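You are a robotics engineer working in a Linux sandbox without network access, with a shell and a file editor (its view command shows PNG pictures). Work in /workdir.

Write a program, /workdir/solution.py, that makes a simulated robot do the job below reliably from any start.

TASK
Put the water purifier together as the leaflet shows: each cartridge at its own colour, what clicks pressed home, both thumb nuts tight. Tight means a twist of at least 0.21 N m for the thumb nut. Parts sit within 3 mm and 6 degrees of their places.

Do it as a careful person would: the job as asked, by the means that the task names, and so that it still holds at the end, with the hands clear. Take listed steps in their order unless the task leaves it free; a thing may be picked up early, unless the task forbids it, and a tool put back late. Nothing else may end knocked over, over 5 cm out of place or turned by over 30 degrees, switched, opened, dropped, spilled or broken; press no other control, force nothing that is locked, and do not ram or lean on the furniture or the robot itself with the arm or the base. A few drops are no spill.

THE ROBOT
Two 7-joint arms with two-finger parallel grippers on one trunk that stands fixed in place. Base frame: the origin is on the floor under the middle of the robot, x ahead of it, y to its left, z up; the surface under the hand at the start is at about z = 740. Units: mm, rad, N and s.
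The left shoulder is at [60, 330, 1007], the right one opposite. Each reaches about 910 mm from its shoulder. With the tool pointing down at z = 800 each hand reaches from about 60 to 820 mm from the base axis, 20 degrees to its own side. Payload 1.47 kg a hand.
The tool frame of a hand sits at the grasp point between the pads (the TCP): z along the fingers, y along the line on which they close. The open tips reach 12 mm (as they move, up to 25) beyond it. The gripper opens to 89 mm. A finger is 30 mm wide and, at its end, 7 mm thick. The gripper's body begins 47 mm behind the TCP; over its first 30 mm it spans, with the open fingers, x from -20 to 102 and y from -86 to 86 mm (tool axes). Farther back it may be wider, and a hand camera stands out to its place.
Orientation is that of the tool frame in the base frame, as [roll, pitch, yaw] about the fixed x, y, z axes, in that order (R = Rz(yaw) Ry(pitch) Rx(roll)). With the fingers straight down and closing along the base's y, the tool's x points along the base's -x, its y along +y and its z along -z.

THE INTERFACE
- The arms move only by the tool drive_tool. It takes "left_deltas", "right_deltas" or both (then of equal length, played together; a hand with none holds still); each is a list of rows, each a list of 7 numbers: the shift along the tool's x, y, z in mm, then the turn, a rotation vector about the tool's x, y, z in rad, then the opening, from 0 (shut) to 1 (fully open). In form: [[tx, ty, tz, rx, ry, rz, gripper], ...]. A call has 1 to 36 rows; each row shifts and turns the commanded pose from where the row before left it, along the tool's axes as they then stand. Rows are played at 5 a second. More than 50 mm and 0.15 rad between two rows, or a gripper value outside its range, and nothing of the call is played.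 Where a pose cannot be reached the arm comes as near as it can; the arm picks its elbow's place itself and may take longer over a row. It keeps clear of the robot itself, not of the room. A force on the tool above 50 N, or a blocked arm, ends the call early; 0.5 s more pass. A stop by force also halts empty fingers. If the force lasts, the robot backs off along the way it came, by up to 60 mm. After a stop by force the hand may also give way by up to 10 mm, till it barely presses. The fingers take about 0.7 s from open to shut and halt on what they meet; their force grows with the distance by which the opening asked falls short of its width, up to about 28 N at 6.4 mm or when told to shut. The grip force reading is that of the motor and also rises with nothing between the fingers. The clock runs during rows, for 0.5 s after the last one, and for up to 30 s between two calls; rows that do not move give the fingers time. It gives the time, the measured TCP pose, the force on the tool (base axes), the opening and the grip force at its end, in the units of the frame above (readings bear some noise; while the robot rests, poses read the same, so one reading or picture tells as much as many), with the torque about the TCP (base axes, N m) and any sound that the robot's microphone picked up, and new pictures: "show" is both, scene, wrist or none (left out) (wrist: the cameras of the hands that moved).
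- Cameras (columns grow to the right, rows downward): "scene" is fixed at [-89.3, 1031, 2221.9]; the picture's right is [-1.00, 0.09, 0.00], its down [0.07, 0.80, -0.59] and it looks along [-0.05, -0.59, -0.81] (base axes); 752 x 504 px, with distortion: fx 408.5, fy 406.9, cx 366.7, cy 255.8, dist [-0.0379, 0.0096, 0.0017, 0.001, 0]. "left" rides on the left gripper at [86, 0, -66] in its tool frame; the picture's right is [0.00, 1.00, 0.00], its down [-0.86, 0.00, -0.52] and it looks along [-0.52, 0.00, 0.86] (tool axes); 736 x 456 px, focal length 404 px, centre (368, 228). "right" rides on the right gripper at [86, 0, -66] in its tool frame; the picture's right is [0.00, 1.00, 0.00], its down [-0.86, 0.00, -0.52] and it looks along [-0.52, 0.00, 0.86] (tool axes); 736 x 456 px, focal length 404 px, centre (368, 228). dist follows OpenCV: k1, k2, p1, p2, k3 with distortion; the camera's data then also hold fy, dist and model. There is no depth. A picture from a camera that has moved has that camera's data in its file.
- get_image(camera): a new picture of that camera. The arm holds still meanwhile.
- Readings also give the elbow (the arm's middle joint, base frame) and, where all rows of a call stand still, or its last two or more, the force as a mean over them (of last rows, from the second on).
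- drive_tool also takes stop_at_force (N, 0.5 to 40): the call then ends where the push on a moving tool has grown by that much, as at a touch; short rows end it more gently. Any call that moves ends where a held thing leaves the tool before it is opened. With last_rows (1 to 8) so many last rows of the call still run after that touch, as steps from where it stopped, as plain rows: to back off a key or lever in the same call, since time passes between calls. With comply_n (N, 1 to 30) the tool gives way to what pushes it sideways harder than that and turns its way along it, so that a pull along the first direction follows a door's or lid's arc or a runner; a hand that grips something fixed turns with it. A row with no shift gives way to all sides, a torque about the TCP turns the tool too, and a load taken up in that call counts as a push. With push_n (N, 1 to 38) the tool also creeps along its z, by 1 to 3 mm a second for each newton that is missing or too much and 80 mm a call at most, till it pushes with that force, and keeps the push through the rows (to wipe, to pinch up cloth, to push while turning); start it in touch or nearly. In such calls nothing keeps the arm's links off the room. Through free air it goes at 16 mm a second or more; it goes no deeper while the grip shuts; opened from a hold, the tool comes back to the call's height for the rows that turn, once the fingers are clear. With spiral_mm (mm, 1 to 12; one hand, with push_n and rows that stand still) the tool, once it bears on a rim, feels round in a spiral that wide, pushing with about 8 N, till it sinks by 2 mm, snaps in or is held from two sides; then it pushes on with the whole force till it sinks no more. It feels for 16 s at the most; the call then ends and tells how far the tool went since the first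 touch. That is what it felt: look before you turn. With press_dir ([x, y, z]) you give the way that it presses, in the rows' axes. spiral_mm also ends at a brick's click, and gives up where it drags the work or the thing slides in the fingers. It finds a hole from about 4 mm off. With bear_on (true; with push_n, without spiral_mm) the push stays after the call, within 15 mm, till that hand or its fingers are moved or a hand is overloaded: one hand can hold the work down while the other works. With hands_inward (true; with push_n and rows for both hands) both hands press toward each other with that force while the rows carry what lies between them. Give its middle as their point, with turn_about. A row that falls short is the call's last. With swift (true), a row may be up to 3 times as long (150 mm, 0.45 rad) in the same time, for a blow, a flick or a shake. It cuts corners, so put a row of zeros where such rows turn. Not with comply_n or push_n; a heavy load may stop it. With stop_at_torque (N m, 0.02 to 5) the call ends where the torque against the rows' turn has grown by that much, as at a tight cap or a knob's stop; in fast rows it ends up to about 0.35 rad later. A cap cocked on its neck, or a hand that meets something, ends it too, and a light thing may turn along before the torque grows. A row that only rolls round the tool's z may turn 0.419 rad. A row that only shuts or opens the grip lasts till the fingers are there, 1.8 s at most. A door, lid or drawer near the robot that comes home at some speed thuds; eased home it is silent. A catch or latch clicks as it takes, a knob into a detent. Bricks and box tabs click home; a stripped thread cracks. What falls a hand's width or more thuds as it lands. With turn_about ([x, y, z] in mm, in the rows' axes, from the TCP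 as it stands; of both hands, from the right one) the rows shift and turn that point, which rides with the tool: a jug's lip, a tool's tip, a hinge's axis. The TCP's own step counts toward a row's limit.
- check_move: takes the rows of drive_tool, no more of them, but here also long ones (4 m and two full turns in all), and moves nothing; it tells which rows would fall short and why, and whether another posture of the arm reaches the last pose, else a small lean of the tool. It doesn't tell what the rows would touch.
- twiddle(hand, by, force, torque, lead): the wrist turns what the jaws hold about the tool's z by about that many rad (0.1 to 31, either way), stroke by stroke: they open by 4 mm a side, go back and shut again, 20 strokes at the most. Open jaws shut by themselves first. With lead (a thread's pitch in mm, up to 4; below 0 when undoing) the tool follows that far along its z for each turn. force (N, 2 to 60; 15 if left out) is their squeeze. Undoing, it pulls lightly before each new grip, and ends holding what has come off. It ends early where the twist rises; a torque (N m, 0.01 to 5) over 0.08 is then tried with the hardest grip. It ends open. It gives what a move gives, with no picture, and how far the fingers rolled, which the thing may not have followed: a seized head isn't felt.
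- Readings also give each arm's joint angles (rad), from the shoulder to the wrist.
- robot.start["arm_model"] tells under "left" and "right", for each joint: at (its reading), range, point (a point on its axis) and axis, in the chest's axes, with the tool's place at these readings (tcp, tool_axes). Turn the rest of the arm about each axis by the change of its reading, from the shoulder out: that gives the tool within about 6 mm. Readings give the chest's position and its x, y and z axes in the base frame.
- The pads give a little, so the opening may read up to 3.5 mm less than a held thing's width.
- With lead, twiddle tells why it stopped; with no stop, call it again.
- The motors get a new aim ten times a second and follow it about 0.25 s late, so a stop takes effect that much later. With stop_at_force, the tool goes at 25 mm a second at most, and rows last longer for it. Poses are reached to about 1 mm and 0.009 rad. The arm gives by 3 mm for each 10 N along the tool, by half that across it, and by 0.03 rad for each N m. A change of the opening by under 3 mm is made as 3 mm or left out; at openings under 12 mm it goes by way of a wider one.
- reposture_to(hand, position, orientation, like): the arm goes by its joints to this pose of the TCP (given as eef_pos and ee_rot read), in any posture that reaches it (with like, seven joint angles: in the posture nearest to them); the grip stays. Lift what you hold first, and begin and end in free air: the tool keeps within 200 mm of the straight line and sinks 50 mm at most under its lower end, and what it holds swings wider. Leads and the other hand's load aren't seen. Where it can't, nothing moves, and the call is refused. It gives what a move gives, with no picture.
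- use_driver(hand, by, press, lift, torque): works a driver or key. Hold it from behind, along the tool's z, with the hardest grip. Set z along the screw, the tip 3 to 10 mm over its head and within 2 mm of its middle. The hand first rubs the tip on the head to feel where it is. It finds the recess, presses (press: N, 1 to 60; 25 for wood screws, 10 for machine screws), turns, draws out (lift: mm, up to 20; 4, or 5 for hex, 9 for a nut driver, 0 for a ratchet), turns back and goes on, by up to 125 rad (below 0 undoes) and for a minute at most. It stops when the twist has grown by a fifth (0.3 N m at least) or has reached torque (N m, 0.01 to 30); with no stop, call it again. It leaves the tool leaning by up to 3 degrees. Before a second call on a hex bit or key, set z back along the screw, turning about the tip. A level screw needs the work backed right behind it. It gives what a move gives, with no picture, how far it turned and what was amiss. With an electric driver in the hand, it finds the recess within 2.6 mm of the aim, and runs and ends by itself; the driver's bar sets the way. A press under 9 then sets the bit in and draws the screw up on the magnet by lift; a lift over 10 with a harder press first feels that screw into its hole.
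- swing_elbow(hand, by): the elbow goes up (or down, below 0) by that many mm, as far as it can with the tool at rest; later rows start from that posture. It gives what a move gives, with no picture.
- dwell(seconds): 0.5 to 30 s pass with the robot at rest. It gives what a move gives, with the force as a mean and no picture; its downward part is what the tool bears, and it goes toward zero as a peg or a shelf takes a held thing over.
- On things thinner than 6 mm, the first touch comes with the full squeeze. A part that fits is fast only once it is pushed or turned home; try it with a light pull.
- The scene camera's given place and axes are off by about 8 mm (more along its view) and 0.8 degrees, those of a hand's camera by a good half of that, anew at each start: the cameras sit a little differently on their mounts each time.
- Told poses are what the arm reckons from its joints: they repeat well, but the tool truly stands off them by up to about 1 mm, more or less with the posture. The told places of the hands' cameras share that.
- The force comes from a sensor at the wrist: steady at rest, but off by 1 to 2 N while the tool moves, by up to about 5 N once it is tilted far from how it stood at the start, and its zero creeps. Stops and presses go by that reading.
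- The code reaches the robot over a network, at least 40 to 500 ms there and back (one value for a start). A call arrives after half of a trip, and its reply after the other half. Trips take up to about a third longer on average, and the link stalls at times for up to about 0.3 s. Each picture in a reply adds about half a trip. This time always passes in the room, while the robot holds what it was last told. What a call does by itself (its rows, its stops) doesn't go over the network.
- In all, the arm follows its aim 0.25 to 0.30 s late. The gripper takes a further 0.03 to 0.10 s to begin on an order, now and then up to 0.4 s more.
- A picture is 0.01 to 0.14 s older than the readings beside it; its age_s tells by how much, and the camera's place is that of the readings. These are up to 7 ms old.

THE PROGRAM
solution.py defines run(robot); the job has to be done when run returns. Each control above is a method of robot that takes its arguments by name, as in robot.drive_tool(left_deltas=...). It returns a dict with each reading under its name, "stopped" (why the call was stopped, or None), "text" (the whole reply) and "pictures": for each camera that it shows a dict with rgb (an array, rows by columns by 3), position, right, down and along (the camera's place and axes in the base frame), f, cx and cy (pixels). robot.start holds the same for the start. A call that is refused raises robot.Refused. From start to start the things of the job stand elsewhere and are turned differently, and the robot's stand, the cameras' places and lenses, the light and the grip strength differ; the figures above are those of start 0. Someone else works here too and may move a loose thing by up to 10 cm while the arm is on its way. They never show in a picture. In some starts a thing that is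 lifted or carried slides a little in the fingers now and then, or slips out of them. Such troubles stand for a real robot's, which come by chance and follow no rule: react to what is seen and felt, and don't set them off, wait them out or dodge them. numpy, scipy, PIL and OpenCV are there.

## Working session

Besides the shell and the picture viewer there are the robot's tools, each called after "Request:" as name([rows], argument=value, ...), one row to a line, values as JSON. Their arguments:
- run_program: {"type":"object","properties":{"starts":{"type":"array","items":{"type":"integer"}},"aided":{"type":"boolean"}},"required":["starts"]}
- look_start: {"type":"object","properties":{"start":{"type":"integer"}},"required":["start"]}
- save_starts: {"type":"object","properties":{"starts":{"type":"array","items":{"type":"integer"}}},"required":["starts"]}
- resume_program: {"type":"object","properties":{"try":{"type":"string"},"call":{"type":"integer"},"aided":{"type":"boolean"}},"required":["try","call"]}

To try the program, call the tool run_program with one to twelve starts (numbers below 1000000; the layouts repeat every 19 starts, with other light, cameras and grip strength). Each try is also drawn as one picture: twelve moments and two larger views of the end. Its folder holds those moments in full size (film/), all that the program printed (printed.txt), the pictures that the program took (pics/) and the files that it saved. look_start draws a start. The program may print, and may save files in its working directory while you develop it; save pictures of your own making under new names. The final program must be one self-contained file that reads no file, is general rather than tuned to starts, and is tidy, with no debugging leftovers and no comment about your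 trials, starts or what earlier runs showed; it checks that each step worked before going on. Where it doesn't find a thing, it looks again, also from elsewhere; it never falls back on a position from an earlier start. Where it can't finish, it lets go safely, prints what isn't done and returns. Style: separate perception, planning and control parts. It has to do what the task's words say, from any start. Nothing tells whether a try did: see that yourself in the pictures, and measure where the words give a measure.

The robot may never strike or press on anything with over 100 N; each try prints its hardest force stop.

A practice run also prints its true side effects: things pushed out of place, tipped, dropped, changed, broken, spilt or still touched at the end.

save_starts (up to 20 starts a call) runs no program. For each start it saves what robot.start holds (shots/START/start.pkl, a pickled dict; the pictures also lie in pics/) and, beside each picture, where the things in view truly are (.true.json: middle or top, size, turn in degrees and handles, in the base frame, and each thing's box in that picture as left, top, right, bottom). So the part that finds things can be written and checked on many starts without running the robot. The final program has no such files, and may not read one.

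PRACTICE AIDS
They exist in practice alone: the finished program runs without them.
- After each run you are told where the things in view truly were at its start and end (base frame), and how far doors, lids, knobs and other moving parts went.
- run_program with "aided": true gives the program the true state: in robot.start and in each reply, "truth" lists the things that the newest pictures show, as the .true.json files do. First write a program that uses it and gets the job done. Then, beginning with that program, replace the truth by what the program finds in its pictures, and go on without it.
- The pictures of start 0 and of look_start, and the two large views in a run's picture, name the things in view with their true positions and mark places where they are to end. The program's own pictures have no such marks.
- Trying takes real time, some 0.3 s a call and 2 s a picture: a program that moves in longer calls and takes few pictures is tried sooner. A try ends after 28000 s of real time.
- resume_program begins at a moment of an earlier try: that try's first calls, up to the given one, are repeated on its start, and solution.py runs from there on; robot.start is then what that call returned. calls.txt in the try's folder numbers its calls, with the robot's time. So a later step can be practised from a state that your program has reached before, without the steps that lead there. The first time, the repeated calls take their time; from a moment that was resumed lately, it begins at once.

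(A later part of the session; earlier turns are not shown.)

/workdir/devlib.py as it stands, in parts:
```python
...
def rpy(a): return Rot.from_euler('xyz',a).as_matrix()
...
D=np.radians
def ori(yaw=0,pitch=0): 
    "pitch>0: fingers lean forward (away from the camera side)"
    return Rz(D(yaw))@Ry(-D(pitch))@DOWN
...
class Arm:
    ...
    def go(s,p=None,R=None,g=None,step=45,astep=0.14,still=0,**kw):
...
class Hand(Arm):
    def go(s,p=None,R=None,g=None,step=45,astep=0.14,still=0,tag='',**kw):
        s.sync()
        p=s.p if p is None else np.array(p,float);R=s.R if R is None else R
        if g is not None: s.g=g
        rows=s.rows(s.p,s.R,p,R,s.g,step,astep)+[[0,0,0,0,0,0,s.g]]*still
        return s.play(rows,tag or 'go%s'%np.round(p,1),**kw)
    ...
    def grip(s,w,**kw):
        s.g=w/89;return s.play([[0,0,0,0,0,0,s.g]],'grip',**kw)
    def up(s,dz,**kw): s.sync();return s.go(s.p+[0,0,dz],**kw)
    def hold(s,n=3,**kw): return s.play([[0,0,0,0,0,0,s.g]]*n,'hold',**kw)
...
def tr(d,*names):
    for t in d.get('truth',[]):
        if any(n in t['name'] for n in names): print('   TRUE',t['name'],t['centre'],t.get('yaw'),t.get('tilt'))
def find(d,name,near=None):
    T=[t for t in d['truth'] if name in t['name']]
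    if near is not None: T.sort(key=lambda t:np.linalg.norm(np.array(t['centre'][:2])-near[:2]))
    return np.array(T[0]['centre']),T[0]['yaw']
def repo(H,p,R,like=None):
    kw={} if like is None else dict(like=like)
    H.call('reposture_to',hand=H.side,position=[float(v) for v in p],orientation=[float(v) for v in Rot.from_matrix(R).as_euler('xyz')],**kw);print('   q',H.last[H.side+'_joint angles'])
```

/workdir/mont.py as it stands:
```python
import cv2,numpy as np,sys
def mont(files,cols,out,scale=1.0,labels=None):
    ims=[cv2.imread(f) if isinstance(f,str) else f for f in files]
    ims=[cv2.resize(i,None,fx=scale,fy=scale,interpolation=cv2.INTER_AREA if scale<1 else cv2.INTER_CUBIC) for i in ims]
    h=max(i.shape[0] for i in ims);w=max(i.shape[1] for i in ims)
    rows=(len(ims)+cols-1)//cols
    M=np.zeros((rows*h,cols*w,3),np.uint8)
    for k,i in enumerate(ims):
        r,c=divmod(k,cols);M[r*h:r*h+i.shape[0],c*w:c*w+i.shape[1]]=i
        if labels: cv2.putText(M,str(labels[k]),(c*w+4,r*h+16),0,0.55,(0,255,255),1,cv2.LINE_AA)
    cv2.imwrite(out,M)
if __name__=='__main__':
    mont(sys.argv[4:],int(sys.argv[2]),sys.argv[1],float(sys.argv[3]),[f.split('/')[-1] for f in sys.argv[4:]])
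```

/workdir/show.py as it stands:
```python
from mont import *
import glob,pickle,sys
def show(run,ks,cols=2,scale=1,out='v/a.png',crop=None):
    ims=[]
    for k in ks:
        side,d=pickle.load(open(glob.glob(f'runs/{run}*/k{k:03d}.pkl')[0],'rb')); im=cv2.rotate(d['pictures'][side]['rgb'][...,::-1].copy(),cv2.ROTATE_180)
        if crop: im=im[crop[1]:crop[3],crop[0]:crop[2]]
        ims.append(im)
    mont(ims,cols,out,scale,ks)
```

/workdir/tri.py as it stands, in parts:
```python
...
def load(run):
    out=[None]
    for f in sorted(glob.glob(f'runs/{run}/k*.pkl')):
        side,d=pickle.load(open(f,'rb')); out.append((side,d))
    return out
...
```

View /workdir/v/a.png

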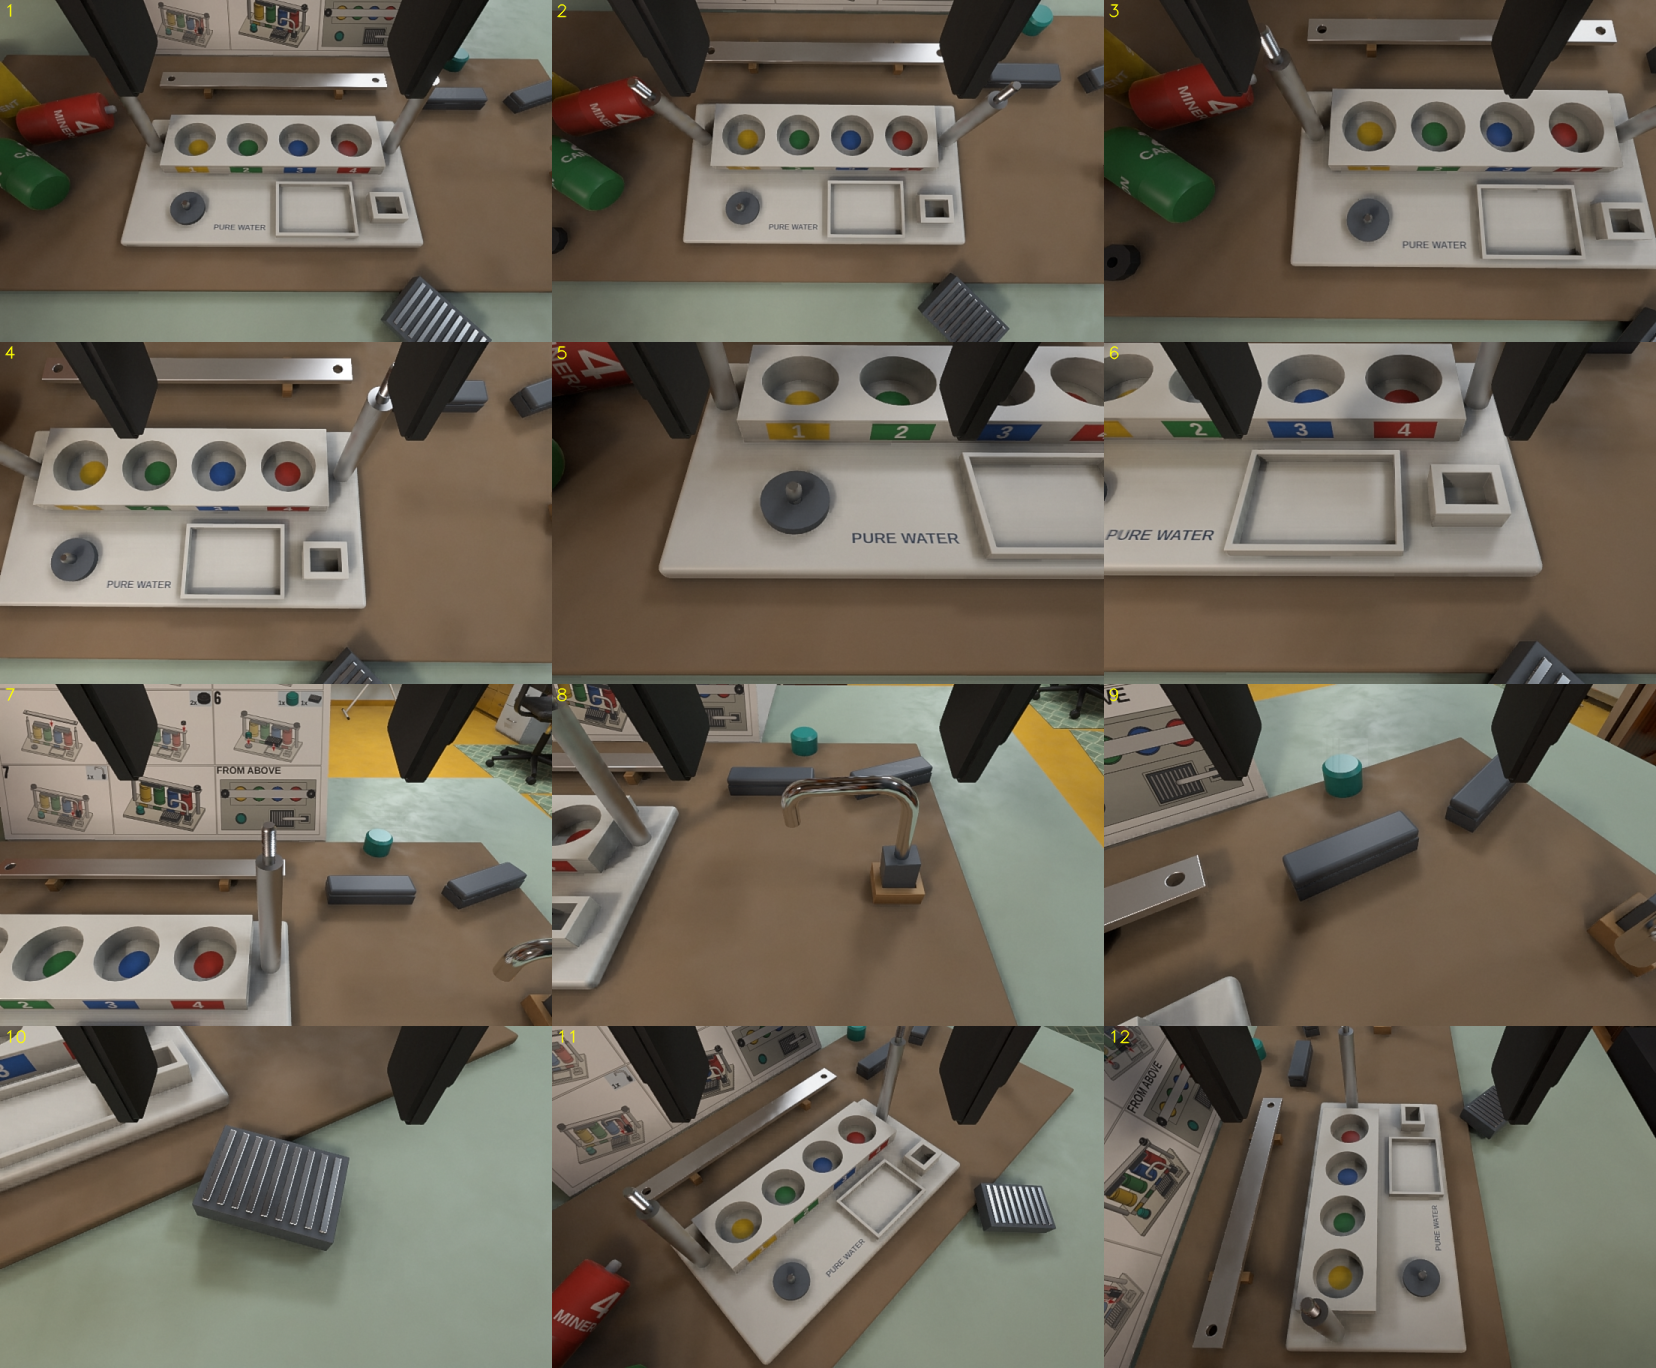

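```bash
cd /workdir && python - <<'E'
import json
for s in range(19):
    T={}
    for c in ['scene','right','left']:
        for t in json.load(open(f'shots/{s}/pics/000_{c}.true.json'))['things']:
            T[(t['name'],tuple(t['centre']))]=t
    b=[t for t in T.values() if t['name']=='purifier base'][0]['centre']
    o=[]
    for (n,c),t in sorted(T.items()):
        if n in('purifier base','clamp bar','blue shorts','washing basket','spout') or 'rice' in n: continue
        o.append('%s(%d,%d,%d,%d/%d)'%(n[:3],c[0],c[1],c[2],t.get('yaw',0),t.get('tilt',0)))
    print(s,'B',b[0]+37,b[1],*o)
E
python -c "
import json;print(json.load(open('/workdir/shots/0/pics/000_right.true.json')))" | cut -c1-2500
```

```text
0 B 645.0 -85.0 car(604,193,772,149/90) dri(452,-231,756,46/7) flo(808,-354,760,-62/0) lin(730,-325,759,-90/0) lin(738,-448,759,-69/0) mem(579,293,772,129/90) min(681,161,772,18/90) sed(695,235,799,-90/0) thu(505,275,756,-150/0) thu(529,214,756,177/0)
1 B 645.0 -35.0 bro(655,-35,751,-90/0) car(620,230,772,80/90) dri(442,-192,750,67/0) flo(709,-457,756,180/21) lin(670,-275,759,-90/0) lin(750,-307,759,-173/0) mem(556,334,772,31/90) min(695,200,799,-90/0) sed(695,285,799,-90/0) thu(348,283,747,-43/0) thu(438,132,747,175/0)
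2 B 645.0 -85.0 bro(655,-85,751,-90/0) car(558,152,772,14/90) dri(488,-404,759,120/0) flo(818,-357,760,25/0) lin(647,-426,759,102/0) lin(742,-358,759,-111/0) mem(546,268,772,-70/90) min(636,141,772,-92/90) sed(682,258,772,25/90) thu(478,266,752,-106/44) thu(497,208,756,-147/0)
3 B 645.0 -35.0 car(642,206,772,-19/90) dri(469,-345,757,76/11) flo(803,-361,760,-1/0) lin(694,-405,759,-11/0) lin(721,-286,759,93/0) mem(565,335,772,-60/90) min(695,200,799,-90/0) sed(656,343,772,-115/90) thu(344,149,747,-107/0) thu(469,157,747,7/0)
4 B 695.0 -35.0 bro(705,-35,751,-90/0) car(622,205,772,23/90) dri(554,-383,759,66/0) flo(776,-436,760,-91/0) lin(747,-271,759,76/0) lin(863,-352,759,147/0) mem(655,285,799,-90/0) min(693,212,772,40/90) sed(719,304,772,-117/90) thu(431,126,747,-135/0) thu(528,241,753,-47/43)
5 B 645.0 -85.0 bro(655,-85,751,-90/0) car(602,134,772,-14/90) dri(501,-379,759,-131/0) flo(649,-404,760,-149/0) lin(736,-357,759,-15/0) lin(772,-421,759,-177/0) mem(587,266,772,-15/90) min(691,174,772,49/90) sed(695,235,799,-90/0) thu(442,191,747,25/0) thu(525,301,756,75/0)
6 B 646.0 65.0 bro(655,65,751,-90/0) car(605,300,799,-90/0) dri(524,-266,759,117/0) flo(666,-316,760,-95/0) lin(712,-210,759,-12/0) lin(772,-308,759,146/0) mem(605,385,799,-90/0) min(694,273,772,-27/90) sed(695,385,799,-90/0) thu(434,231,747,-161/0) thu(539,335,756,46/0)
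7 B 645.0 -85.0 bro(655,-85,751,-90/0) car(553,172,772,-49/90) dri(493,-328,759,-141/0) flo(706,-485,760,-11/0) lin(730,-325,759,-90/0) lin(778,-419,759,-26/0) mem(603,306,772,85/90) min(631,232,772,34/90) sed(695,235,799,-90/0) thu(363,272,747,-106/0) thu(389,163,747,-137/0)
8 B 696.0 15.0 car(685,263,772,-1/90) dri(549,-269,759,-139/0) flo(828,-248,760,-25/0) lin(723,-282,759,-180/0) lin(737,-405,757,-157/15) mem(569,338,772,14/90) min(745,250,799,-90/0) sed(742,375,772,89/90) thu(388,171,747,18/0) thu(528,403,753,-121/42)
9 B 646.0 15.0 bro(655,15,751,-90/0) car(605,250,799,-90/0) dri(493,-313,759,20/0) flo(760,-318,760,-127/0) lin(760,-401,757,-17/19) lin(766,-226,759,-179/0) mem(593,366,772,-5/90) min(695,250,799,-90/0) sed(695,335,799,-90/0) thu(401,355,747,27/0) thu(548,220,756,-162/0)
10 B 646.0 15.0 bro(655,15,751,-90/0) car(612,296,772,-109/90) dri(502,-246,759,153/0) flo(722,-364,760,52/0) lin(670,-225,759,-90/0) lin(777,-236,759,-19/0) mem(618,390,772,-149/90) min(648,215,772,-130/90) sed(695,335,799,-90/0) thu(388,232,747,-66/0) thu(441,366,747,3/0)
11 B 646.0 -35.0 bro(655,-35,751,-90/0) car(628,193,772,163/90) dri(507,-383,759,-37/0) flo(660,-404,760,-35/0) lin(658,-307,759,-66/0) lin(765,-438,759,84/0) mem(547,284,772,86/90) min(695,200,799,-90/0) sed(695,285,799,-90/0) thu(400,168,747,58/0) thu(419,258,747,97/0)
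12 B 646.0 15.0 bro(655,15,751,-90/0) car(582,221,772,57/90) dri(494,-275,759,135/0) flo(789,-336,760,135/0) lin(679,-363,759,-132/0) lin(727,-222,759,34/0) mem(619,347,772,94/90) min(685,224,772,-19/90) sed(695,335,799,-90/0) thu(442,207,747,51/0) thu(488,319,756,-168/0)
13 B 646.0 115.0 bro(655,115,751,-90/0) car(595,377,772,54/90) dri(415,-66,750,-77/0) flo(728,-279,760,74/0) lin(670,-125,759,-90/0) lin(752,-158,759,-146/0) mem(606,483,772,41/90) min(676,339,772,129/90) sed(697,489,772,-82/90) thu(525,441,756,24/0) thu(530,350,756,-90/0)
14 B 696.0 15.0 bro(705,15,751,-90/0) car(618,307,772,30/90) dri(511,-182,756,-47/8) flo(768,-388,760,68/0) lin(746,-270,759,149/0) lin(844,-282,759,111/0) mem(627,399,772,-84/90) min(755,232,772,-1/90) sed(735,402,772,62/90) thu(484,275,747,157/0) thu(558,403,756,166/0)
15 B 696.0 115.0 bro(705,115,751,-90/0) car(650,347,772,23/90) dri(499,-90,755,170/7) flo(738,-281,760,101/0) lin(737,-182,759,-118/0) lin(859,-191,759,-52/0) mem(593,484,772,-97/90) min(745,350,799,-90/0) sed(710,445,772,72/90) thu(493,396,747,114/0) thu(547,360,756,-10/0)
16 B 646.0 15.0 bro(655,15,751,-90/0) car(605,250,799,-90/0) dri(535,-297,759,147/0) flo(802,-332,760,-14/0) lin(670,-225,759,-90/0) lin(766,-252,759,-168/0) mem(630,371,772,-36/90) min(668,222,772,-67/90) pur(932,-3,873,-90/0) sed(691,365,772,-10/90) thu(394,207,747,5/0) thu(423,262,747,-100/0)
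17 B 646.0 -85.0 car(572,154,772,38/90) dri(467,-301,757,118/9) flo(680,-332,760,-5/0) lin(767,-429,759,108/0) lin(774,-321,759,-62/0) mem(605,235,799,-90/0) min(655,164,772,-154/90) sed(667,260,772,-141/90) thu(476,203,752,-171/36) thu(529,253,756,93/0)
18 B 646.0 15.0 bro(655,15,751,-90/0) car(605,250,799,-90/0) dri(369,-229,750,129/0) flo(762,-318,760,-33/0) lin(683,-228,759,153/0) lin(722,-391,759,-174/0) mem(572,364,772,-79/90) min(687,282,772,142/90) sed(694,359,772,-101/90) thu(477,298,752,-170/39) thu(491,393,756,-142/0)
{'time_s': 0.0, 'things': [{'name': 'clamp bar', 'centre': [755.0, -85.0, 764.0], 'size': [308.0, 26.0, 6.0], 'yaw': -90.0, 'tilt': 0, 'foot_top_z': [761.0, 767.0], 'box': [310, 365, 522, 382]}, {'name': 'drip grid', 'centre': [452.0, -231.0, 756.0], 'size': [75.0, 53.0, 21.0], 'yaw': 46.0, 'tilt': 7, 'foot_top_z': [740.0, 771.0], 'box': [254, 137, 339, 220]}, {'name': 'sediment cartridge', 'centre': [695.0, 235.0, 799.0], 'size': [46.0, 46.0, 101.0], 'yaw': -90.0, 'tilt': 0, 'foot_top_z': [749.0, 850.0], 'box': [634, 327, 704, 403]}, {'name': 'carbon cartridge', 'centre': [604.0, 193.0, 772.0], 'size': [46.0, 46.0, 101.0], 'yaw': 149.0, 'tilt': 90, 'foot_top_z': [748.0, 796.0], 'box': [601, 266, 684, 328]}, {'name': 'membrane cartridge', 'centre': [579.0, 293.0, 772.0], 'size': [46.0, 46.0, 101.0], 'yaw': 129.0, 'tilt': 90, 'foot_top_z': [748.0, 796.0], 'box': [701, 248, 736, 320]}, {'name': 'mineral cartridge', 'centre': [681.0, 161.0, 772.0], 'size': [46.0, 46.0, 101.0], 'yaw': 18.0, 'tilt': 90, 'foot_top_z': [746.0, 798.0], 'box': [578, 317, 650, 362]}, {'name': 'link piece', 'centre': [730.0, -325.0, 759.0], 'size': [86.0, 24.0, 20.0], 'yaw': -90.0, 'tilt': 0, 'foot_top_z': [749.0, 769.0], 'box': [216, 347, 281, 368]}, {'name': 'link piece',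 'centre': [738.0, -448.0, 759.0], 'size': [86.0, 24.0, 20.0], 'yaw': -69.0, 'tilt': 0, 'foot_top_z': [749.0, 769.0], 'box': [134, 354, 152, 374]}, {'name': 'thumb nut', 'centre': [529.0, 214.0, 756.0], 'size': [30.0, 30.0, 15.0], 'yaw': 177.0, 'tilt': 0, 'foot_top_z': [749.0, 764.0], 'box': [662, 229, 694, 255]}, {'name': 'thumb nut', 'centre': [505.0, 275.0, 756.0], 'size': [30.0, 30.0, 15.0], 'yaw': -150.0, 'tilt': 0, 'foot_top_z': [749.0, 764.0], 'box': [721, 213, 736, 238]}, {'name': 'spout', 'centre': [605.0, -400.0, 801.0], 'size': [89.0, 18.0, 106.0], 'yaw': -90.0, 'tilt': 4, 'foot_top_z': [745.0, 856.0], 'box': [117, 285, 193, 346]}, {'name': 'flow knob', 'centre': [808.0, -354.0, 760.0], 'size': [32.0, 32.0, 22.0], 'yaw': -62.0, 'tilt': 0, 'foot_top_z': [749.0, 771.0], 'box': [225, 381, 250, 405]}, {'name': 'blue shorts', 'centre': [620.0, 441.0, 777.0], 'corners': [[545.0, 349.0, 778.0], [769.0, 404.0, 746.0], [743.0, 523.0, 747.0], [514.0, 496.0, 745.0]], 'top_z': 859.0, 'own_corners': [[609.0, 396.0, 745.0], [739.0, 405.0, 745.0], [738.0, 509.0, 750.0], [589.0, 535.0, 746.0]], 'lies_open': 0.18, 'neck': [695.0, 462.0, 745.0]}, {'name': 'purifier base', 'centre': [608.0, -85.0, 823.0], 'size': [310.0, 1
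```

```bash
cd /workdir && python - <<'E'
import pickle,numpy as np
np.set_printoptions(precision=3,suppress=True,linewidth=200)
for s in (0,6):
  d=pickle.load(open(f'shots/{s}/start.pkl','rb'))
  print(d['chest position'],d['chest axes'])
  for side in('left','right'):
    m=d['arm_model'][side]
    for k,v in m.items(): print(side,k,v)
    print(d[side+'_joint angles'],d[side+'_eef_pos'],d[side+'_elbow'])
  break
E
for r in 004 006 009 011; do python - <<E
import pickle,glob,numpy as np
from devlib import *
for f in sorted(glob.glob('runs/$r*/k*.pkl')):
    s,d=pickle.load(open(f,'rb'));R=rpy(d[s+'_ee_rot'])
    print(f[5:8],s[0],np.round(d[s+'_eef_pos']),round(np.degrees(np.arctan2(-R[0,1],R[1,1]))),round(np.degrees(np.arccos(-R[2,2]))),d[s+'_joint angles'],np.round(d[s+'_elbow']))
E
done
```

```text
[-0.1, 0.1, 1007.0] [[1.0, -0.0004, 0.0], [0.0004, 1.0, 0.0], [0.0, 0.0, 1.0]]
left at [0.66794, -0.35186, -0.26983, 2.1403, -0.09442, 1.34268, -2.70683]
left range [[-3.05433, 3.05433], [-2.02458, 2.05949], [-3.05433, 3.05433], [-0.05236, 3.15905], [-3.05433, 3.05433], [-1.65806, 3.10669], [-3.05433, 3.05433]]
left point [[60.0, 330.0, 0.0], [60.0, 330.0, 0.0], [-19.3, 392.5, 275.0], [26.7, 374.1, 292.5], [348.1, 232.7, 290.1], [348.1, 232.7, 290.1], [417.0, 200.6, 193.1]]
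left axis [[0.0, 0.0, -1.0], [0.6194, 0.7851, 0.0], [0.2706, -0.2135, -0.9387], [0.4005, 0.9117, -0.0919], [-0.8832, 0.4108, 0.2264], [0.4217, 0.9067, -0.0001], [0.0002, 0.0, 1.0]]
left slides [False, False, False, False, False, False, False]
left tcp [416.9, 200.6, 43.3]
left tool_axes [[-1.0, 0.0007, 0.0002], [0.0007, 1.0, 0.0], [-0.0002, 0.0, -1.0]]
[0.668, -0.353, -0.271, 2.14, -0.094, 1.342, -2.707] [416.9, 200.5, 1050.4] [27.1, 374.2, 1299.1]
right at [1.00391, -0.45885, -0.35308, 2.07066, -0.15359, 1.50692, -2.44538]
right range [[-3.05433, 3.05433], [-2.02458, 2.05949], [-3.05433, 3.05433], [-0.05236, 3.15905], [-3.05433, 3.05433], [-1.65806, 3.10669], [-3.05433, 3.05433]]
right point [[60.0, -330.0, 0.0], [60.0, -330.0, 0.0], [-9.7, -439.5, 262.7], [29.3, -412.0, 284.5], [303.3, -199.1, 338.7], [303.3, -199.1, 338.7], [361.6, -150.5, 241.6]]
right axis [[0.0, 0.0, 1.0], [-0.8436, 0.537, 0.0], [-0.2379, -0.3737, 0.8965], [-0.625, 0.7654, 0.1532], [0.7665, 0.6389, -0.0649], [-0.6403, 0.7682, 0.0004], [-0.0011, -0.0003, -1.0]]
right slides [False, False, False, False, False, False, False]
right tcp [361.4, -150.5, 91.8]
right tool_axes [[-1.0, 0.0014, 0.0011], [0.0014, 1.0, -0.0003], [-0.0011, -0.0003, -1.0]]
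[1.004, -0.459, -0.353, 2.07, -0.154, 1.506, -2.445] [361.3, -150.6, 1098.8] [29.0, -412.0, 1291.9]
004 r [526. -85. 996.] 0 0 [0.93, 0.195, -0.49, 1.74, 0.098, 1.232, -2.724] [ 141. -263. 1285.]
004 r [ 601.  -85. 1009.] 0 19 [0.454, 0.977, -0.363, 0.433, 0.412, 2.066, -2.803] [ 311. -228. 1130.]
004 r [606.  -5. 933.] 0 15 [0.618, 0.995, -0.389, 0.641, 0.431, 1.787, -2.744] [ 294. -189. 1126.]
004 r [ 605. -165.  933.] 0 15 [0.595, 0.648, -0.501, 1.272, 0.34, 1.559, -3.051] [ 251. -231. 1213.]
004 r [567. -10. 832.] 0 0 [0.935, 0.632, -0.463, 1.628, 0.33, 0.962, -2.78] [ 204. -174. 1216.]
004 r [ 567. -159.  832.] 0 0 [0.813, 0.438, -0.534, 1.943, 0.3, 0.84, -3.023] [ 193. -228. 1253.]
004 r [ 620. -227.  953.] 0 20 [0.867, 0.168, -0.693, 2.044, 0.066, 0.63, -2.985] [ 143. -284. 1289.]
004 r [ 569. -380.  899.] 0 10 [1.845, -0.319, -1.897, 2.152, -0.426, 0.752, -2.939] [ 137. -421. 1280.]
004 r [ 698. -323.  859.] -30 10 [2.601, -0.724, -2.384, 1.569, -0.705, 0.972, -2.171] [ 269. -414. 1201.]
004 r [ 449. -229.  835.] -30 0 [2.066, 0.014, -1.812, 2.466, 0.019, 0.684, -2.379] [ 109. -313. 1300.]
004 r [549. -25. 995.] -45 0 [2.925, -0.565, -2.093, 1.484, -0.489, 1.377, -1.497] [ 245. -324. 1240.]
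004 r [608.  -2. 996.] -90 1 [3.056, -1.124, -1.562, 1.023, -1.176, 1.799, -0.592] [ 328. -300. 1134.]
004 r [612.  -4. 995.] -91 0 [3.067, -1.122, -1.574, 1.002, -1.176, 1.801, -0.571] [ 327. -298. 1134.]
004 r [ 655.  -85. 1008.] -179 10 [2.761, -1.004, -1.618, 1.285, -1.154, 1.573, 0.902] [ 310. -374. 1163.]
004 l [529. 240. 818.] 0 0 [2.349, -0.459, -2.124, 2.173, -0.555, 0.798, -2.555] [ 200.  409. 1257.]
004 l [612. 231. 919.] 0 0 [2.463, -0.59, -2.077, 1.71, -0.555, 1.178, -2.604] [ 232.  410. 1236.]
006 l [695. 335. 900.] 90 0 [0.531, 0.784, -0.819, 1.335, 0.572, 1.26, -1.885] [ 280.  246. 1189.]
006 l [695. 335. 828.] 90 0 [0.527, 0.866, -0.775, 1.415, 0.635, 1.117, -1.923] [ 292.  237. 1168.]
006 l [695. 335. 928.] 90 0 [0.524, 0.766, -0.836, 1.283, 0.56, 1.326, -1.873] [ 277.  249. 1194.]
006 l [643. 105. 864.] 90 0 [0.908, 0.775, -0.766, 1.436, 0.553, 1.161, -1.506] [ 231.  169. 1190.]
006 l [642. 104. 859.] 90 1 [0.916, 0.785, -0.778, 1.442, 0.585, 1.159, -1.529] [ 232.  167. 1188.]
006 l [646. 124. 824.] 95 9 [0.866, 0.913, -0.764, 1.325, 0.506, 1.236, -1.398] [ 253.  159. 1156.]
006 l [647. 125. 887.] 95 9 [0.852, 0.838, -0.777, 1.251, 0.449, 1.36, -1.375] [ 247.  172. 1175.]
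006 l [647.  45. 866.] 90 0 [0.915, 0.862, -0.737, 1.264, 0.567, 1.222, -1.403] [ 239.  155. 1168.]
006 l [648.  45. 856.] 90 0 [0.908, 0.869, -0.719, 1.279, 0.574, 1.196, -1.412] [ 241.  155. 1166.]
006 l [652.  42. 823.] 93 3 [0.864, 0.955, -0.67, 1.192, 0.527, 1.21, -1.316] [ 256.  151. 1142.]
006 l [651.  43. 883.] 93 3 [0.85, 0.887, -0.675, 1.124, 0.478, 1.326, -1.29] [ 252.  162. 1160.]
009 l [694. 384. 999.] 90 0 [2.573, -0.763, -2.262, 1.077, -0.562, 1.525, -1.393] [ 273.  418. 1196.]
009 l [645. 155. 866.] 90 0 [2.798, -0.768, -2.271, 1.511, -0.614, 1.157, -0.935] [ 288.  369. 1194.]
009 l [645. 155. 851.] 90 0 [2.793, -0.784, -2.274, 1.538, -0.639, 1.121, -0.911] [ 291.  371. 1191.]
009 l [644. 156. 845.] 91 1 [2.765, -0.815, -2.231, 1.546, -0.698, 1.124, -0.862] [ 294.  378. 1185.]
009 l [641. 155. 935.] 90 0 [2.751, -0.721, -2.15, 1.435, -0.611, 1.316, -0.925] [ 275.  371. 1208.]
009 l [605. 300. 998.] 90 0 [2.258, -0.483, -1.965, 1.632, -0.454, 1.337, -1.211] [ 195.  418. 1257.]
009 l [648.  94. 866.] 90 0 [2.916, -0.873, -2.22, 1.381, -0.703, 1.232, -0.822] [ 308.  344. 1171.]
009 l [646.  94. 855.] 90 0 [2.913, -0.888, -2.22, 1.391, -0.716, 1.216, -0.815] [ 310.  346. 1167.]
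009 l [645.  94. 840.] 90 1 [2.916, -0.902, -2.227, 1.414, -0.754, 1.197, -0.777] [ 313.  345. 1163.]
009 l [645.  95. 930.] 90 1 [2.909, -0.824, -2.14, 1.295, -0.7, 1.382, -0.82] [ 298.  341. 1185.]
009 l [605. 385. 998.] 90 0 [2.089, -0.517, -1.932, 1.621, -0.49, 1.351, -1.349] [ 182.  445. 1253.]
009 l [644.  36. 866.] 90 0 [2.934, -1.279, -1.679, 1.189, -1.26, 1.587, -0.604] [ 347.  337. 1086.]
009 l [645.  34. 852.] 90 0 [2.927, -1.295, -1.693, 1.211, -1.274, 1.557, -0.592] [ 348.  340. 1081.]
009 l [646.  34. 840.] 90 1 [2.951, -1.309, -1.714, 1.182, -1.274, 1.562, -0.595] [ 350.  333. 1076.]
009 l [646.  34. 931.] 90 1 [3.023, -1.192, -1.665, 1.023, -1.197, 1.71, -0.656] [ 338.  311. 1111.]
011 l [645. 156. 939.] 90 0 [2.613, -1.159, -1.564, 1.358, -1.168, 1.663, -0.721] [ 318.  420. 1125.]
011 l [694. 271. 823.] 63 0 [2.47, -1.37, -1.644, 1.339, -1.351, 1.55, -1.382] [ 318.  468. 1062.]
011 l [420. 130. 865.] 180 0 [2.121, -0.934, -1.445, 2.323, -1.009, 1.23, 1.237] [ 226.  500. 1187.]
011 l [420. 130. 864.] 179 0 [2.124, -0.934, -1.449, 2.321, -1.007, 1.232, 1.237] [ 226.  500. 1187.]
011 l [660. 273. 804.] -180 45 [2.058, -1.108, -1.901, 2.128, -2.251, 0.757, 1.508] [ 230.  545. 1122.]
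011 l [451.  -2. 850.] -180 45 [3.033, -1.288, -1.864, 1.171, -0.531, 1.85, 1.042] [ 349.  311. 1074.]
011 l [470.  -0. 811.] -180 45 [3.06, -1.522, -1.642, 1.033, -0.819, 1.958, 1.073] [ 356.  302. 1017.]
011 r [648. -26. 814.] -91 2 [0.499, 0.812, -0.023, 1.304, -0.009, 1.004, -1.072] [ 279. -212. 1170.]
011 r [648. -28. 920.] -90 0 [0.469, 0.73, 0.007, 1.131, 0.0, 1.279, -1.094] [ 269. -224. 1190.]
```

```bash
cd /workdir && cat > kin.py <<'E'
import numpy as np
from scipy.spatial.transform import Rotation as Rot
def skew(a): return np.array([[0,-a[2],a[1]],[a[2],0,-a[0]],[-a[1],a[0],0.]])
class Kin:
    def __init__(s,start,side):
        m=start['arm_model'][side];C=np.array(start['chest axes']).T;c=np.array(start['chest position'])
        s.at=np.array(m['at']);s.lo,s.hi=np.array(m['range']).T
        s.pt=np.array(m['point'])@C.T+c;a=np.array(m['axis'])@C.T;s.ax=a/np.linalg.norm(a,axis=1)[:,None]
        s.tcp=C@m['tcp']+c;s.R0=Rot.from_matrix(C@np.array(m['tool_axes']).T).as_matrix()
        s.K=np.array([skew(a) for a in s.ax]);s.sg=np.sign(s.ax[0,2])
    def fk(s,q):
        n=len(q);R=np.tile(np.eye(3),(n,1,1));t=np.zeros((n,3));P=np.empty((n,7,3));A=P.copy()
        for j in range(7):
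            P[:,j]=R@s.pt[j]+t;A[:,j]=R@s.ax[j];d=(q[:,j]-s.at[j])[:,None,None]
            R=R@(np.eye(3)+np.sin(d)*s.K[j]+(1-np.cos(d))*(s.K[j]@s.K[j]));t=P[:,j]-R@s.pt[j]
        return R@s.tcp+t,R@s.R0,P,A
    def solve(s,q,p,R,n=30,pull=0.,W=np.ones(7)):
        q=q.copy()
        for i in range(n):
            pc,Rc,P,A=s.fk(q)
            e=np.c_[(p-pc)/300,Rot.from_matrix(R@Rc.transpose(0,2,1)).as_rotvec()]
            J=np.concatenate([np.cross(A,pc[:,None]-P)/300,A],2).transpose(0,2,1)
            z=np.zeros_like(q);z[:,2]=-pull*q[:,2]*(i<n-4)
            Jw=J*W
            d=z+(Jw.transpose(0,2,1)@np.linalg.solve(Jw@J.transpose(0,2,1)+1e-3*np.eye(6),e[...,None]-J@z[...,None]))[...,0]
            d*=np.minimum(1,.4/(abs(d).max(1)+1e-9))[:,None]
            q=np.clip(q+d,s.lo+.03,s.hi-.03)
        return q,np.linalg.norm(e,axis=1)*300
    def posture(s,p,R):
        p=np.atleast_2d(p).astype(float);R=R.reshape(-1,3,3)
        w=p-250*R[:,:,2]-s.pt[0];az=np.arctan2(w[:,1],w[:,0]);yaw=np.arctan2(-R[:,0,1]-R[:,1,0],R[:,1,1]-R[:,0,0])
        q=np.tile([0,.5,0,1.5,0,1.2,0],(len(p),1));q[:,0]=az*s.sg;q[:,6]=(-s.sg*(yaw-az))%(2*np.pi)-np.pi
        return s.solve(q,p,R,pull=.3)
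E
python - <<'E'
import sys;sys.path.insert(0,'/workdir')
import os;os.chdir('/workdir')
from kin import *;from devlib import *;import pickle,re
np.set_printoptions(precision=2,suppress=True,linewidth=200)
st=pickle.load(open('shots/0/start.pkl','rb'))
K={s:Kin(st,s) for s in('left','right')}
for s,p,y,t in[('left',[645,105,840],90,0),('right',[648,-26,814],-91,0),('right',[755,-85,790],180,-30),('right',[755,-85,790],0,30),('left',[450,0,850],180,45),('left',[660,273,804],180,-45)]:
    t0=time.time();print(K[s].posture(p,ori(y,t)),time.time()-t0)
import glob
for run in('004','006','009'):
  prev={}
  for f in sorted(glob.glob(f'runs/{run}*/k*.pkl')):
    s,d=pickle.load(open(f,'rb'));p=np.array(d[s+'_eef_pos']);R=rpy(d[s+'_ee_rot']);q=np.array(d[s+'_joint angles'])
    if s in prev:
        p0,R0,qq=prev[s];qq=qq[None];rv=Rot.from_matrix(R0.T@R).as_rotvec()
        for u in np.linspace(0,1,30): qq,e=K[s].solve(qq,p0+(p-p0)*u,R0@Rot.from_rotvec(rv*u).as_matrix(),3)
        print(run,f[-8:-4],(q-prev[s][2]),qq[0]-q)
    prev[s]=(p,R,q)
E
grep -h -B1 -A1 reposture runs/0*/printed.txt | cut -c1-200 | head -30
```

```text
(array([[ 0.37,  0.66, -0.  ,  1.48,  0.  ,  1.  , -1.2 ]]), array([0.])) 0.006146669387817383
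(array([[ 0.48,  0.83,  0.  ,  1.27,  0.  ,  1.04, -1.08]]), array([0.])) 0.005806684494018555
(array([[ 0.39,  0.87, -0.05,  1.47, -0.43,  0.34,  0.74]]), array([0.])) 0.005692243576049805
(array([[ 0.39,  0.87, -0.05,  1.47, -0.43,  0.34, -2.4 ]]), array([0.])) 0.005674123764038086
(array([[0.52, 0.85, 0.  , 1.19, 0.37, 1.79, 0.47]]), array([0.])) 0.005702495574951172
(array([[ 0.23,  0.56, -0.08,  2.28,  0.19, -0.48, -0.02]]), array([0.])) 0.005732536315917969
004 k002 [-0.48  0.78  0.13 -1.31  0.31  0.83 -0.08] [ 0.01 -0.01 -0.01  0.02  0.   -0.01 -0.01]
004 k003 [ 0.16  0.02 -0.03  0.21  0.02 -0.28  0.06] [-0.01  0.01  0.01 -0.01 -0.01  0.    0.  ]
004 k004 [-0.02 -0.35 -0.11  0.63 -0.09 -0.23 -0.31] [-0.01 -0.    0.02  0.   -0.01 -0.    0.03]
004 k005 [ 0.34 -0.02  0.04  0.36 -0.01 -0.6   0.27] [-0.01 -0.    0.02  0.   -0.01 -0.    0.01]
004 k006 [-0.12 -0.19 -0.07  0.32 -0.03 -0.12 -0.24] [ 0.01  0.   -0.01 -0.    0.01  0.   -0.  ]
004 k007 [ 0.05 -0.27 -0.16  0.1  -0.23 -0.21  0.04] [-0.  0.  0. -0. -0. -0.  0.]
004 k008 [ 0.98 -0.49 -1.2   0.11 -0.49  0.12  0.05] [-1.86  0.43  1.81  0.01  0.47 -0.05 -0.09]
004 k009 [ 0.76 -0.4  -0.49 -0.58 -0.28  0.22  0.77] [ 0. -0. -0. -0. -0.  0.  0.]
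004 k010 [-0.54  0.74  0.57  0.9   0.72 -0.29 -0.21] [ 0.01 -0.01 -0.01 -0.   -0.01 -0.    0.01]
004 k011 [ 0.86 -0.58 -0.28 -0.98 -0.51  0.69  0.88] [ 0.02  0.02 -0.04  0.    0.03 -0.01 -0.02]
004 k012 [ 0.13 -0.56  0.53 -0.46 -0.69  0.42  0.91] [-0.03  0.23 -0.41  0.04  0.39 -0.2  -0.1 ]
004 k013 [ 0.01  0.   -0.01 -0.02  0.    0.    0.02] [-0.04  0.01 -0.01  0.    0.01 -0.01 -0.  ]
004 k014 [-0.31  0.12 -0.04  0.28  0.02 -0.23  1.47] [ 0.  0. -0. -0.  0. -0. -0.]
004 k016 [ 0.11 -0.13  0.05 -0.46  0.    0.38 -0.05] [ 0.04  0.04 -0.06  0.01  0.05 -0.02 -0.03]
006 k002 [-0.    0.08  0.04  0.08  0.06 -0.14 -0.04] [-0. -0.  0.  0. -0. -0.  0.]
006 k003 [-0.   -0.1  -0.06 -0.13 -0.07  0.21  0.05] [-0. -0.  0.  0. -0. -0.  0.]
006 k004 [ 0.38  0.01  0.07  0.15 -0.01 -0.17  0.37] [ 0.01  0.01 -0.03 -0.    0.02  0.01 -0.01]
006 k005 [ 0.01  0.01 -0.01  0.01  0.03 -0.   -0.02] [-0.01 -0.01  0.02  0.   -0.02 -0.01  0.01]
006 k006 [-0.05  0.13  0.01 -0.12 -0.08  0.08  0.13] [ 0.02  0.01 -0.03 -0.    0.03  0.01 -0.01]
006 k007 [-0.01 -0.08 -0.01 -0.07 -0.06  0.12  0.02] [ 0.01  0.01 -0.02 -0.    0.02  0.   -0.01]
006 k008 [ 0.06  0.02  0.04  0.01  0.12 -0.14 -0.03] [-0.02 -0.01  0.03  0.   -0.03 -0.01  0.01]
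006 k009 [-0.01  0.01  0.02  0.01  0.01 -0.03 -0.01] [ 0.    0.   -0.01 -0.    0.01  0.   -0.  ]
006 k010 [-0.04  0.09  0.05 -0.09 -0.05  0.01  0.1 ] [ 0.02  0.02 -0.04 -0.    0.04  0.01 -0.02]
006 k011 [-0.01 -0.07 -0.01 -0.07 -0.05  0.12  0.03] [ 0.01  0.01 -0.02 -0.    0.02  0.   -0.01]
009 k002 [ 0.23 -0.01 -0.01  0.43 -0.05 -0.37  0.46] [-0.01 -0.01  0.02 -0.   -0.01  0.01  0.01]
009 k003 [-0.   -0.02 -0.    0.03 -0.03 -0.04  0.02] [ 0.    0.   -0.01  0.    0.01 -0.   -0.01]
009 k004 [-0.03 -0.03  0.04  0.01 -0.06  0.    0.05] [ 0.03  0.03 -0.05  0.01  0.05 -0.02 -0.02]
009 k005 [-0.01  0.09  0.08 -0.11  0.09  0.19 -0.06] [ 0.    0.   -0.01 -0.    0.01 -0.   -0.  ]
009 k006 [-0.49  0.24  0.18  0.2   0.16  0.02 -0.29] [ 0.01  0.01 -0.02  0.    0.02 -0.01 -0.01]
009 k007 [ 0.66 -0.39 -0.26 -0.25 -0.25 -0.1   0.39] [-0.  0.  0. -0. -0. -0.  0.]
009 k008 [-0.   -0.02  0.    0.01 -0.01 -0.02  0.01] [ 0.    0.   -0.01  0.    0.01 -0.   -0.  ]
009 k009 [ 0.   -0.01 -0.01  0.02 -0.04 -0.02  0.04] [ 0.01  0.01 -0.01  0.    0.01 -0.01 -0.  ]
009 k010 [-0.01  0.08  0.09 -0.12  0.05  0.18 -0.04] [ 0.01  0.01 -0.03  0.    0.02 -0.01 -0.01]
009 k011 [-0.82  0.31  0.21  0.33  0.21 -0.03 -0.53] [-0.01 -0.02  0.02 -0.   -0.02  0.01  0.01]
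009 k012 [ 0.85 -0.76  0.25 -0.43 -0.77  0.24  0.74] [ 0.09  0.32 -0.53  0.04  0.51 -0.28 -0.14]
009 k013 [-0.01 -0.02 -0.01  0.02 -0.01 -0.03  0.01] [-0. -0.  0.  0. -0.  0.  0.]
009 k014 [ 0.02 -0.01 -0.02 -0.03  0.    0.01 -0.  ] [-0. -0.  0.  0. -0.  0. -0.]
009 k015 [ 0.07  0.12  0.05 -0.16  0.08  0.15 -0.06] [-0.   -0.    0.01  0.   -0.01  0.    0.  ]
```

```bash
cd /workdir && python -c "
from show import *
show('011',[1,2],2,1)"; cat runs/009_start6/printed.txt | cut -c1-220 | sed -n 1,60p | grep -v TRUE | tail -22
```

```text
go[647.  95. 866.] t 50.3 p [647.1, 95.8, 866.7] [3.142, 0.0, -1.572] F [-0.1, 0.0, -1.4] T [0.01, 0.0, 0.0] w 46.0 27.6 []
go[647.  95. 866.] t 51.3 p [648.0, 94.5, 866.3] [3.142, 0.0, -1.572] F [-0.1, -0.2, -1.2] T [0.02, -0.01, 0.0] w 46.0 27.1 []
go[647.  95. 836.] t 53.2 p [646.4, 93.9, 855.3] [3.136, 0.0, -1.572] F [-2.3, 0.5, 1.0] T [0.01, 0.15, 0.01] w 46.0 28.0 ["stopped in row 7 (left hand): the force on the tool changed by as much as was asked; the command
hold t 54.4 p [646.5, 94.2, 855.3] [3.137, -0.001, -1.574] F [-2.2, -0.8, 0.7] T [0.03, 0.2, -0.01] w 46.0 27.8 []
hold t 57.7 p [644.8, 94.4, 840.5] [-3.138, 0.019, -1.563] F [-1.3, 0.7, 1.3] T [-0.1, 0.05, 0.02] w 46.0 27.6 ['the left tool went since the first touch: [-1.6, 0.4, -14.9]', 'heard: snap', 'stopped in row 5 (left hand)
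hold t 58.9 p [644.8, 94.4, 840.5] [-3.138, 0.019, -1.563] F [-0.1, 0.5, 0.2] T [-0.08, 0.05, 0.04] w 46.0 27.9 []
go[644.8  94.4 845.5] t 60.5 p [644.7, 94.4, 840.5] [-3.136, 0.019, -1.563] F [-0.9, 0.3, -3.1] T [-0.01, -0.05, -0.07] w 46.0 28.1 ["stopped in row 5 (left hand): the force on the tool changed by as much as was asked; t
grip t 62.2 p [645.2, 94.2, 840.5] [-3.136, 0.019, -1.563] F [-0.1, -0.1, -0.1] T [0.01, 0.0, 0.01] w 60.0 0.0 []
go[645.2  94.2 930.5] t 63.2 p [644.6, 94.9, 930.1] [-3.137, 0.019, -1.566] F [0.2, -0.2, -0.8] T [0.03, 0.04, 0.0] w 60.0 0.0 []
119.5809977054596
go[575. 385. 980.] t 66.0 p [576.0, 383.5, 980.7] [3.141, 0.005, -1.569] F [-0.2, 0.0, 0.2] T [-0.01, -0.03, 0.0] w 67.2 0.0 []
go[605. 385. 900.] t 67.8 p [604.2, 386.0, 900.3] [-3.14, -0.003, -1.569] F [0.1, -0.5, -0.1] T [0.06, 0.01, 0.01] w 67.2 0.1 []
go[605. 385. 828.] t 68.8 p [604.6, 384.1, 828.3] [3.142, -0.003, -1.571] F [0.1, -0.8, 0.1] T [0.08, 0.02, 0.0] w 67.2 0.1 []
grip t 70.5 p [604.4, 385.1, 828.2] [3.141, -0.002, -1.574] F [0.0, -0.3, 0.0] T [0.03, 0.02, 0.0] w 46.0 28.0 []
go[604.4 385.1 998.2] t 71.9 p [604.9, 384.9, 997.7] [3.14, -0.004, -1.574] F [0.1, 0.0, -1.7] T [-0.01, 0.02, 0.0] w 46.0 28.0 []
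go[ 645.   35. 1000.] t 74.5 p [643.8, 42.8, 998.2] [-3.138, 0.007, -1.574] F [-0.3, -0.1, -1.8] T [-0.02, -0.04, 0.0] w 46.0 27.8 ['left hand out of reach, approached as far as the arm can: row 8 (row 8: joint 1 at its 
go[644.  35. 866.] t 75.8 p [643.7, 35.0, 866.4] [3.14, -0.005, -1.571] F [0.1, -0.4, -1.7] T [0.06, 0.02, -0.01] w 46.0 27.8 []
go[644.  35. 866.] t 76.8 p [644.5, 35.5, 866.1] [3.14, 0.004, -1.571] F [-0.1, -0.1, -1.7] T [0.01, -0.01, 0.01] w 46.0 28.1 []
go[644.  35. 836.] t 79.1 p [644.9, 34.4, 851.9] [-3.141, 0.004, -1.571] F [1.0, -0.2, -0.3] T [-0.01, -0.02, 0.0] w 46.0 27.5 ["stopped in row 8 (left hand): the force on the tool changed by as much as was asked; the co
hold t 81.1 p [644.6, 34.4, 852.2] [-3.138, 0.001, -1.569] F [2.2, -0.2, 1.7] T [0.02, -0.12, 0.0] w 46.0 28.3 []
hold t 84.5 p [645.5, 34.0, 840.2] [3.131, 0.016, -1.564] F [-0.4, 0.6, 2.2] T [-0.02, -0.1, 0.01] w 46.0 28.0 ['the left tool went since the first touch: [1.0, -0.3, -11.7]', 'heard: snap', 'stopped in row 5 (left hand)
hold t 85.7 p [645.5, 34.0, 840.3] [3.131, 0.017, -1.564] F [-1.0, 0.3, 0.3] T [0.04, -0.09, -0.02] w 46.0 28.5 []
```

View /workdir/v/a.png

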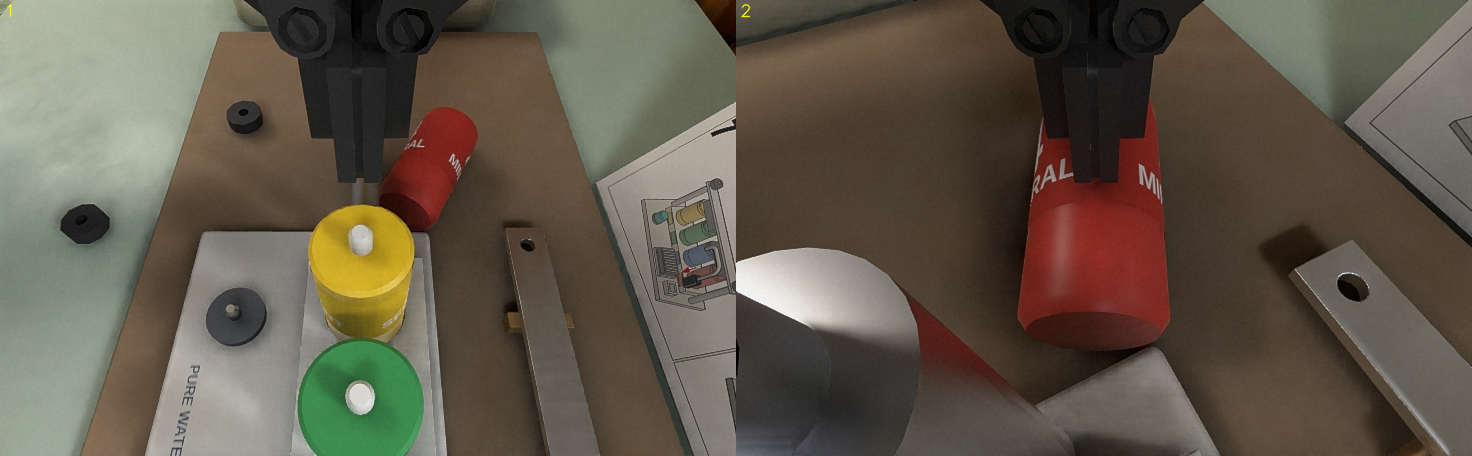

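```bash
cd /workdir && cat >> devlib.py <<'E'
from kin import Kin
def canon(H,p,R):
    K=Kin(H.model,H.side);q,e=K.posture(p,R);print('   canon',q.round(2),e.round(1));repo(H,p,R,[float(v) for v in q[0]])
def hands(robot):
    L=Hand(robot,'left');R=Hand(robot,'right')
    L.model=R.model=pickle.load(open('/workdir/shots/6/start.pkl','rb'))
    return L,R
def seat(H,n=25,sp=3):
    d=H.hold(3,push_n=n,spiral_mm=sp)
    if 'snap' not in d['text'] and 'click' not in d['text']: H.hold(10,push_n=n)
E
cat > solution.py <<'E'
import sys; sys.path.insert(0,'/workdir')
from devlib import *
def run(robot):
    L,R=hands(robot)
    o=ori(90,0)
    R.go([330,-330,1050],ori(-40,0))
    def insert(c,y,z=828):
        L.go([c[0],c[1],900],o,g=.75);L.go([c[0],c[1],z],o);L.grip(0);L.up(985-828)
        L.go([645,y,985-828+z],o);L.go([645,y,866-828+z],o,still=1,show='wrist')
        L.go([645,y,836-828+z],o,step=4,stop_at_force=6);seat(L);L.grip(60);L.up(100,show='wrist');tr(L.last,'cartr','base')
    canon(L,[605,300,980],o)
    insert([605,300],95)
    L.go([605,385,980]);insert([605,385],35)
    L.go([695,385,980]);insert([695,385],155)
    a=D(63);ax=np.array([np.cos(a),np.sin(a),0]);c=np.array([694,273,776.])+ax*22
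    o=ori(243,0)
    canon(L,c+[0,0,220],o)
    L.go(c+[0,0,90],o,g=.75,still=1,show='wrist');L.go(c,o,step=20,stop_at_force=10);L.grip(0,show='wrist');L.up(170)
    L.go([430,200,900],ori(270,0))
    L.go([400,150,880],ori(270,90),show='wrist');tr(L.last,'mineral')
    L.go([400,150,825]);L.go([400,150,800],step=4,stop_at_force=4);L.hold(2,show='wrist');L.grip(70)
    L.go(L.p-70*L.R[:,2]+[0,0,20],show='wrist');tr(L.last,'mineral')
    c,_=find(L.last,'mineral')
    L.up(100);o=ori(90,0)
    canon(L,[c[0],c[1],950],o)
    insert(c,-25,819)
    L.go([400,330,1050],ori(60,0))
E
```

```text
(no output)
```

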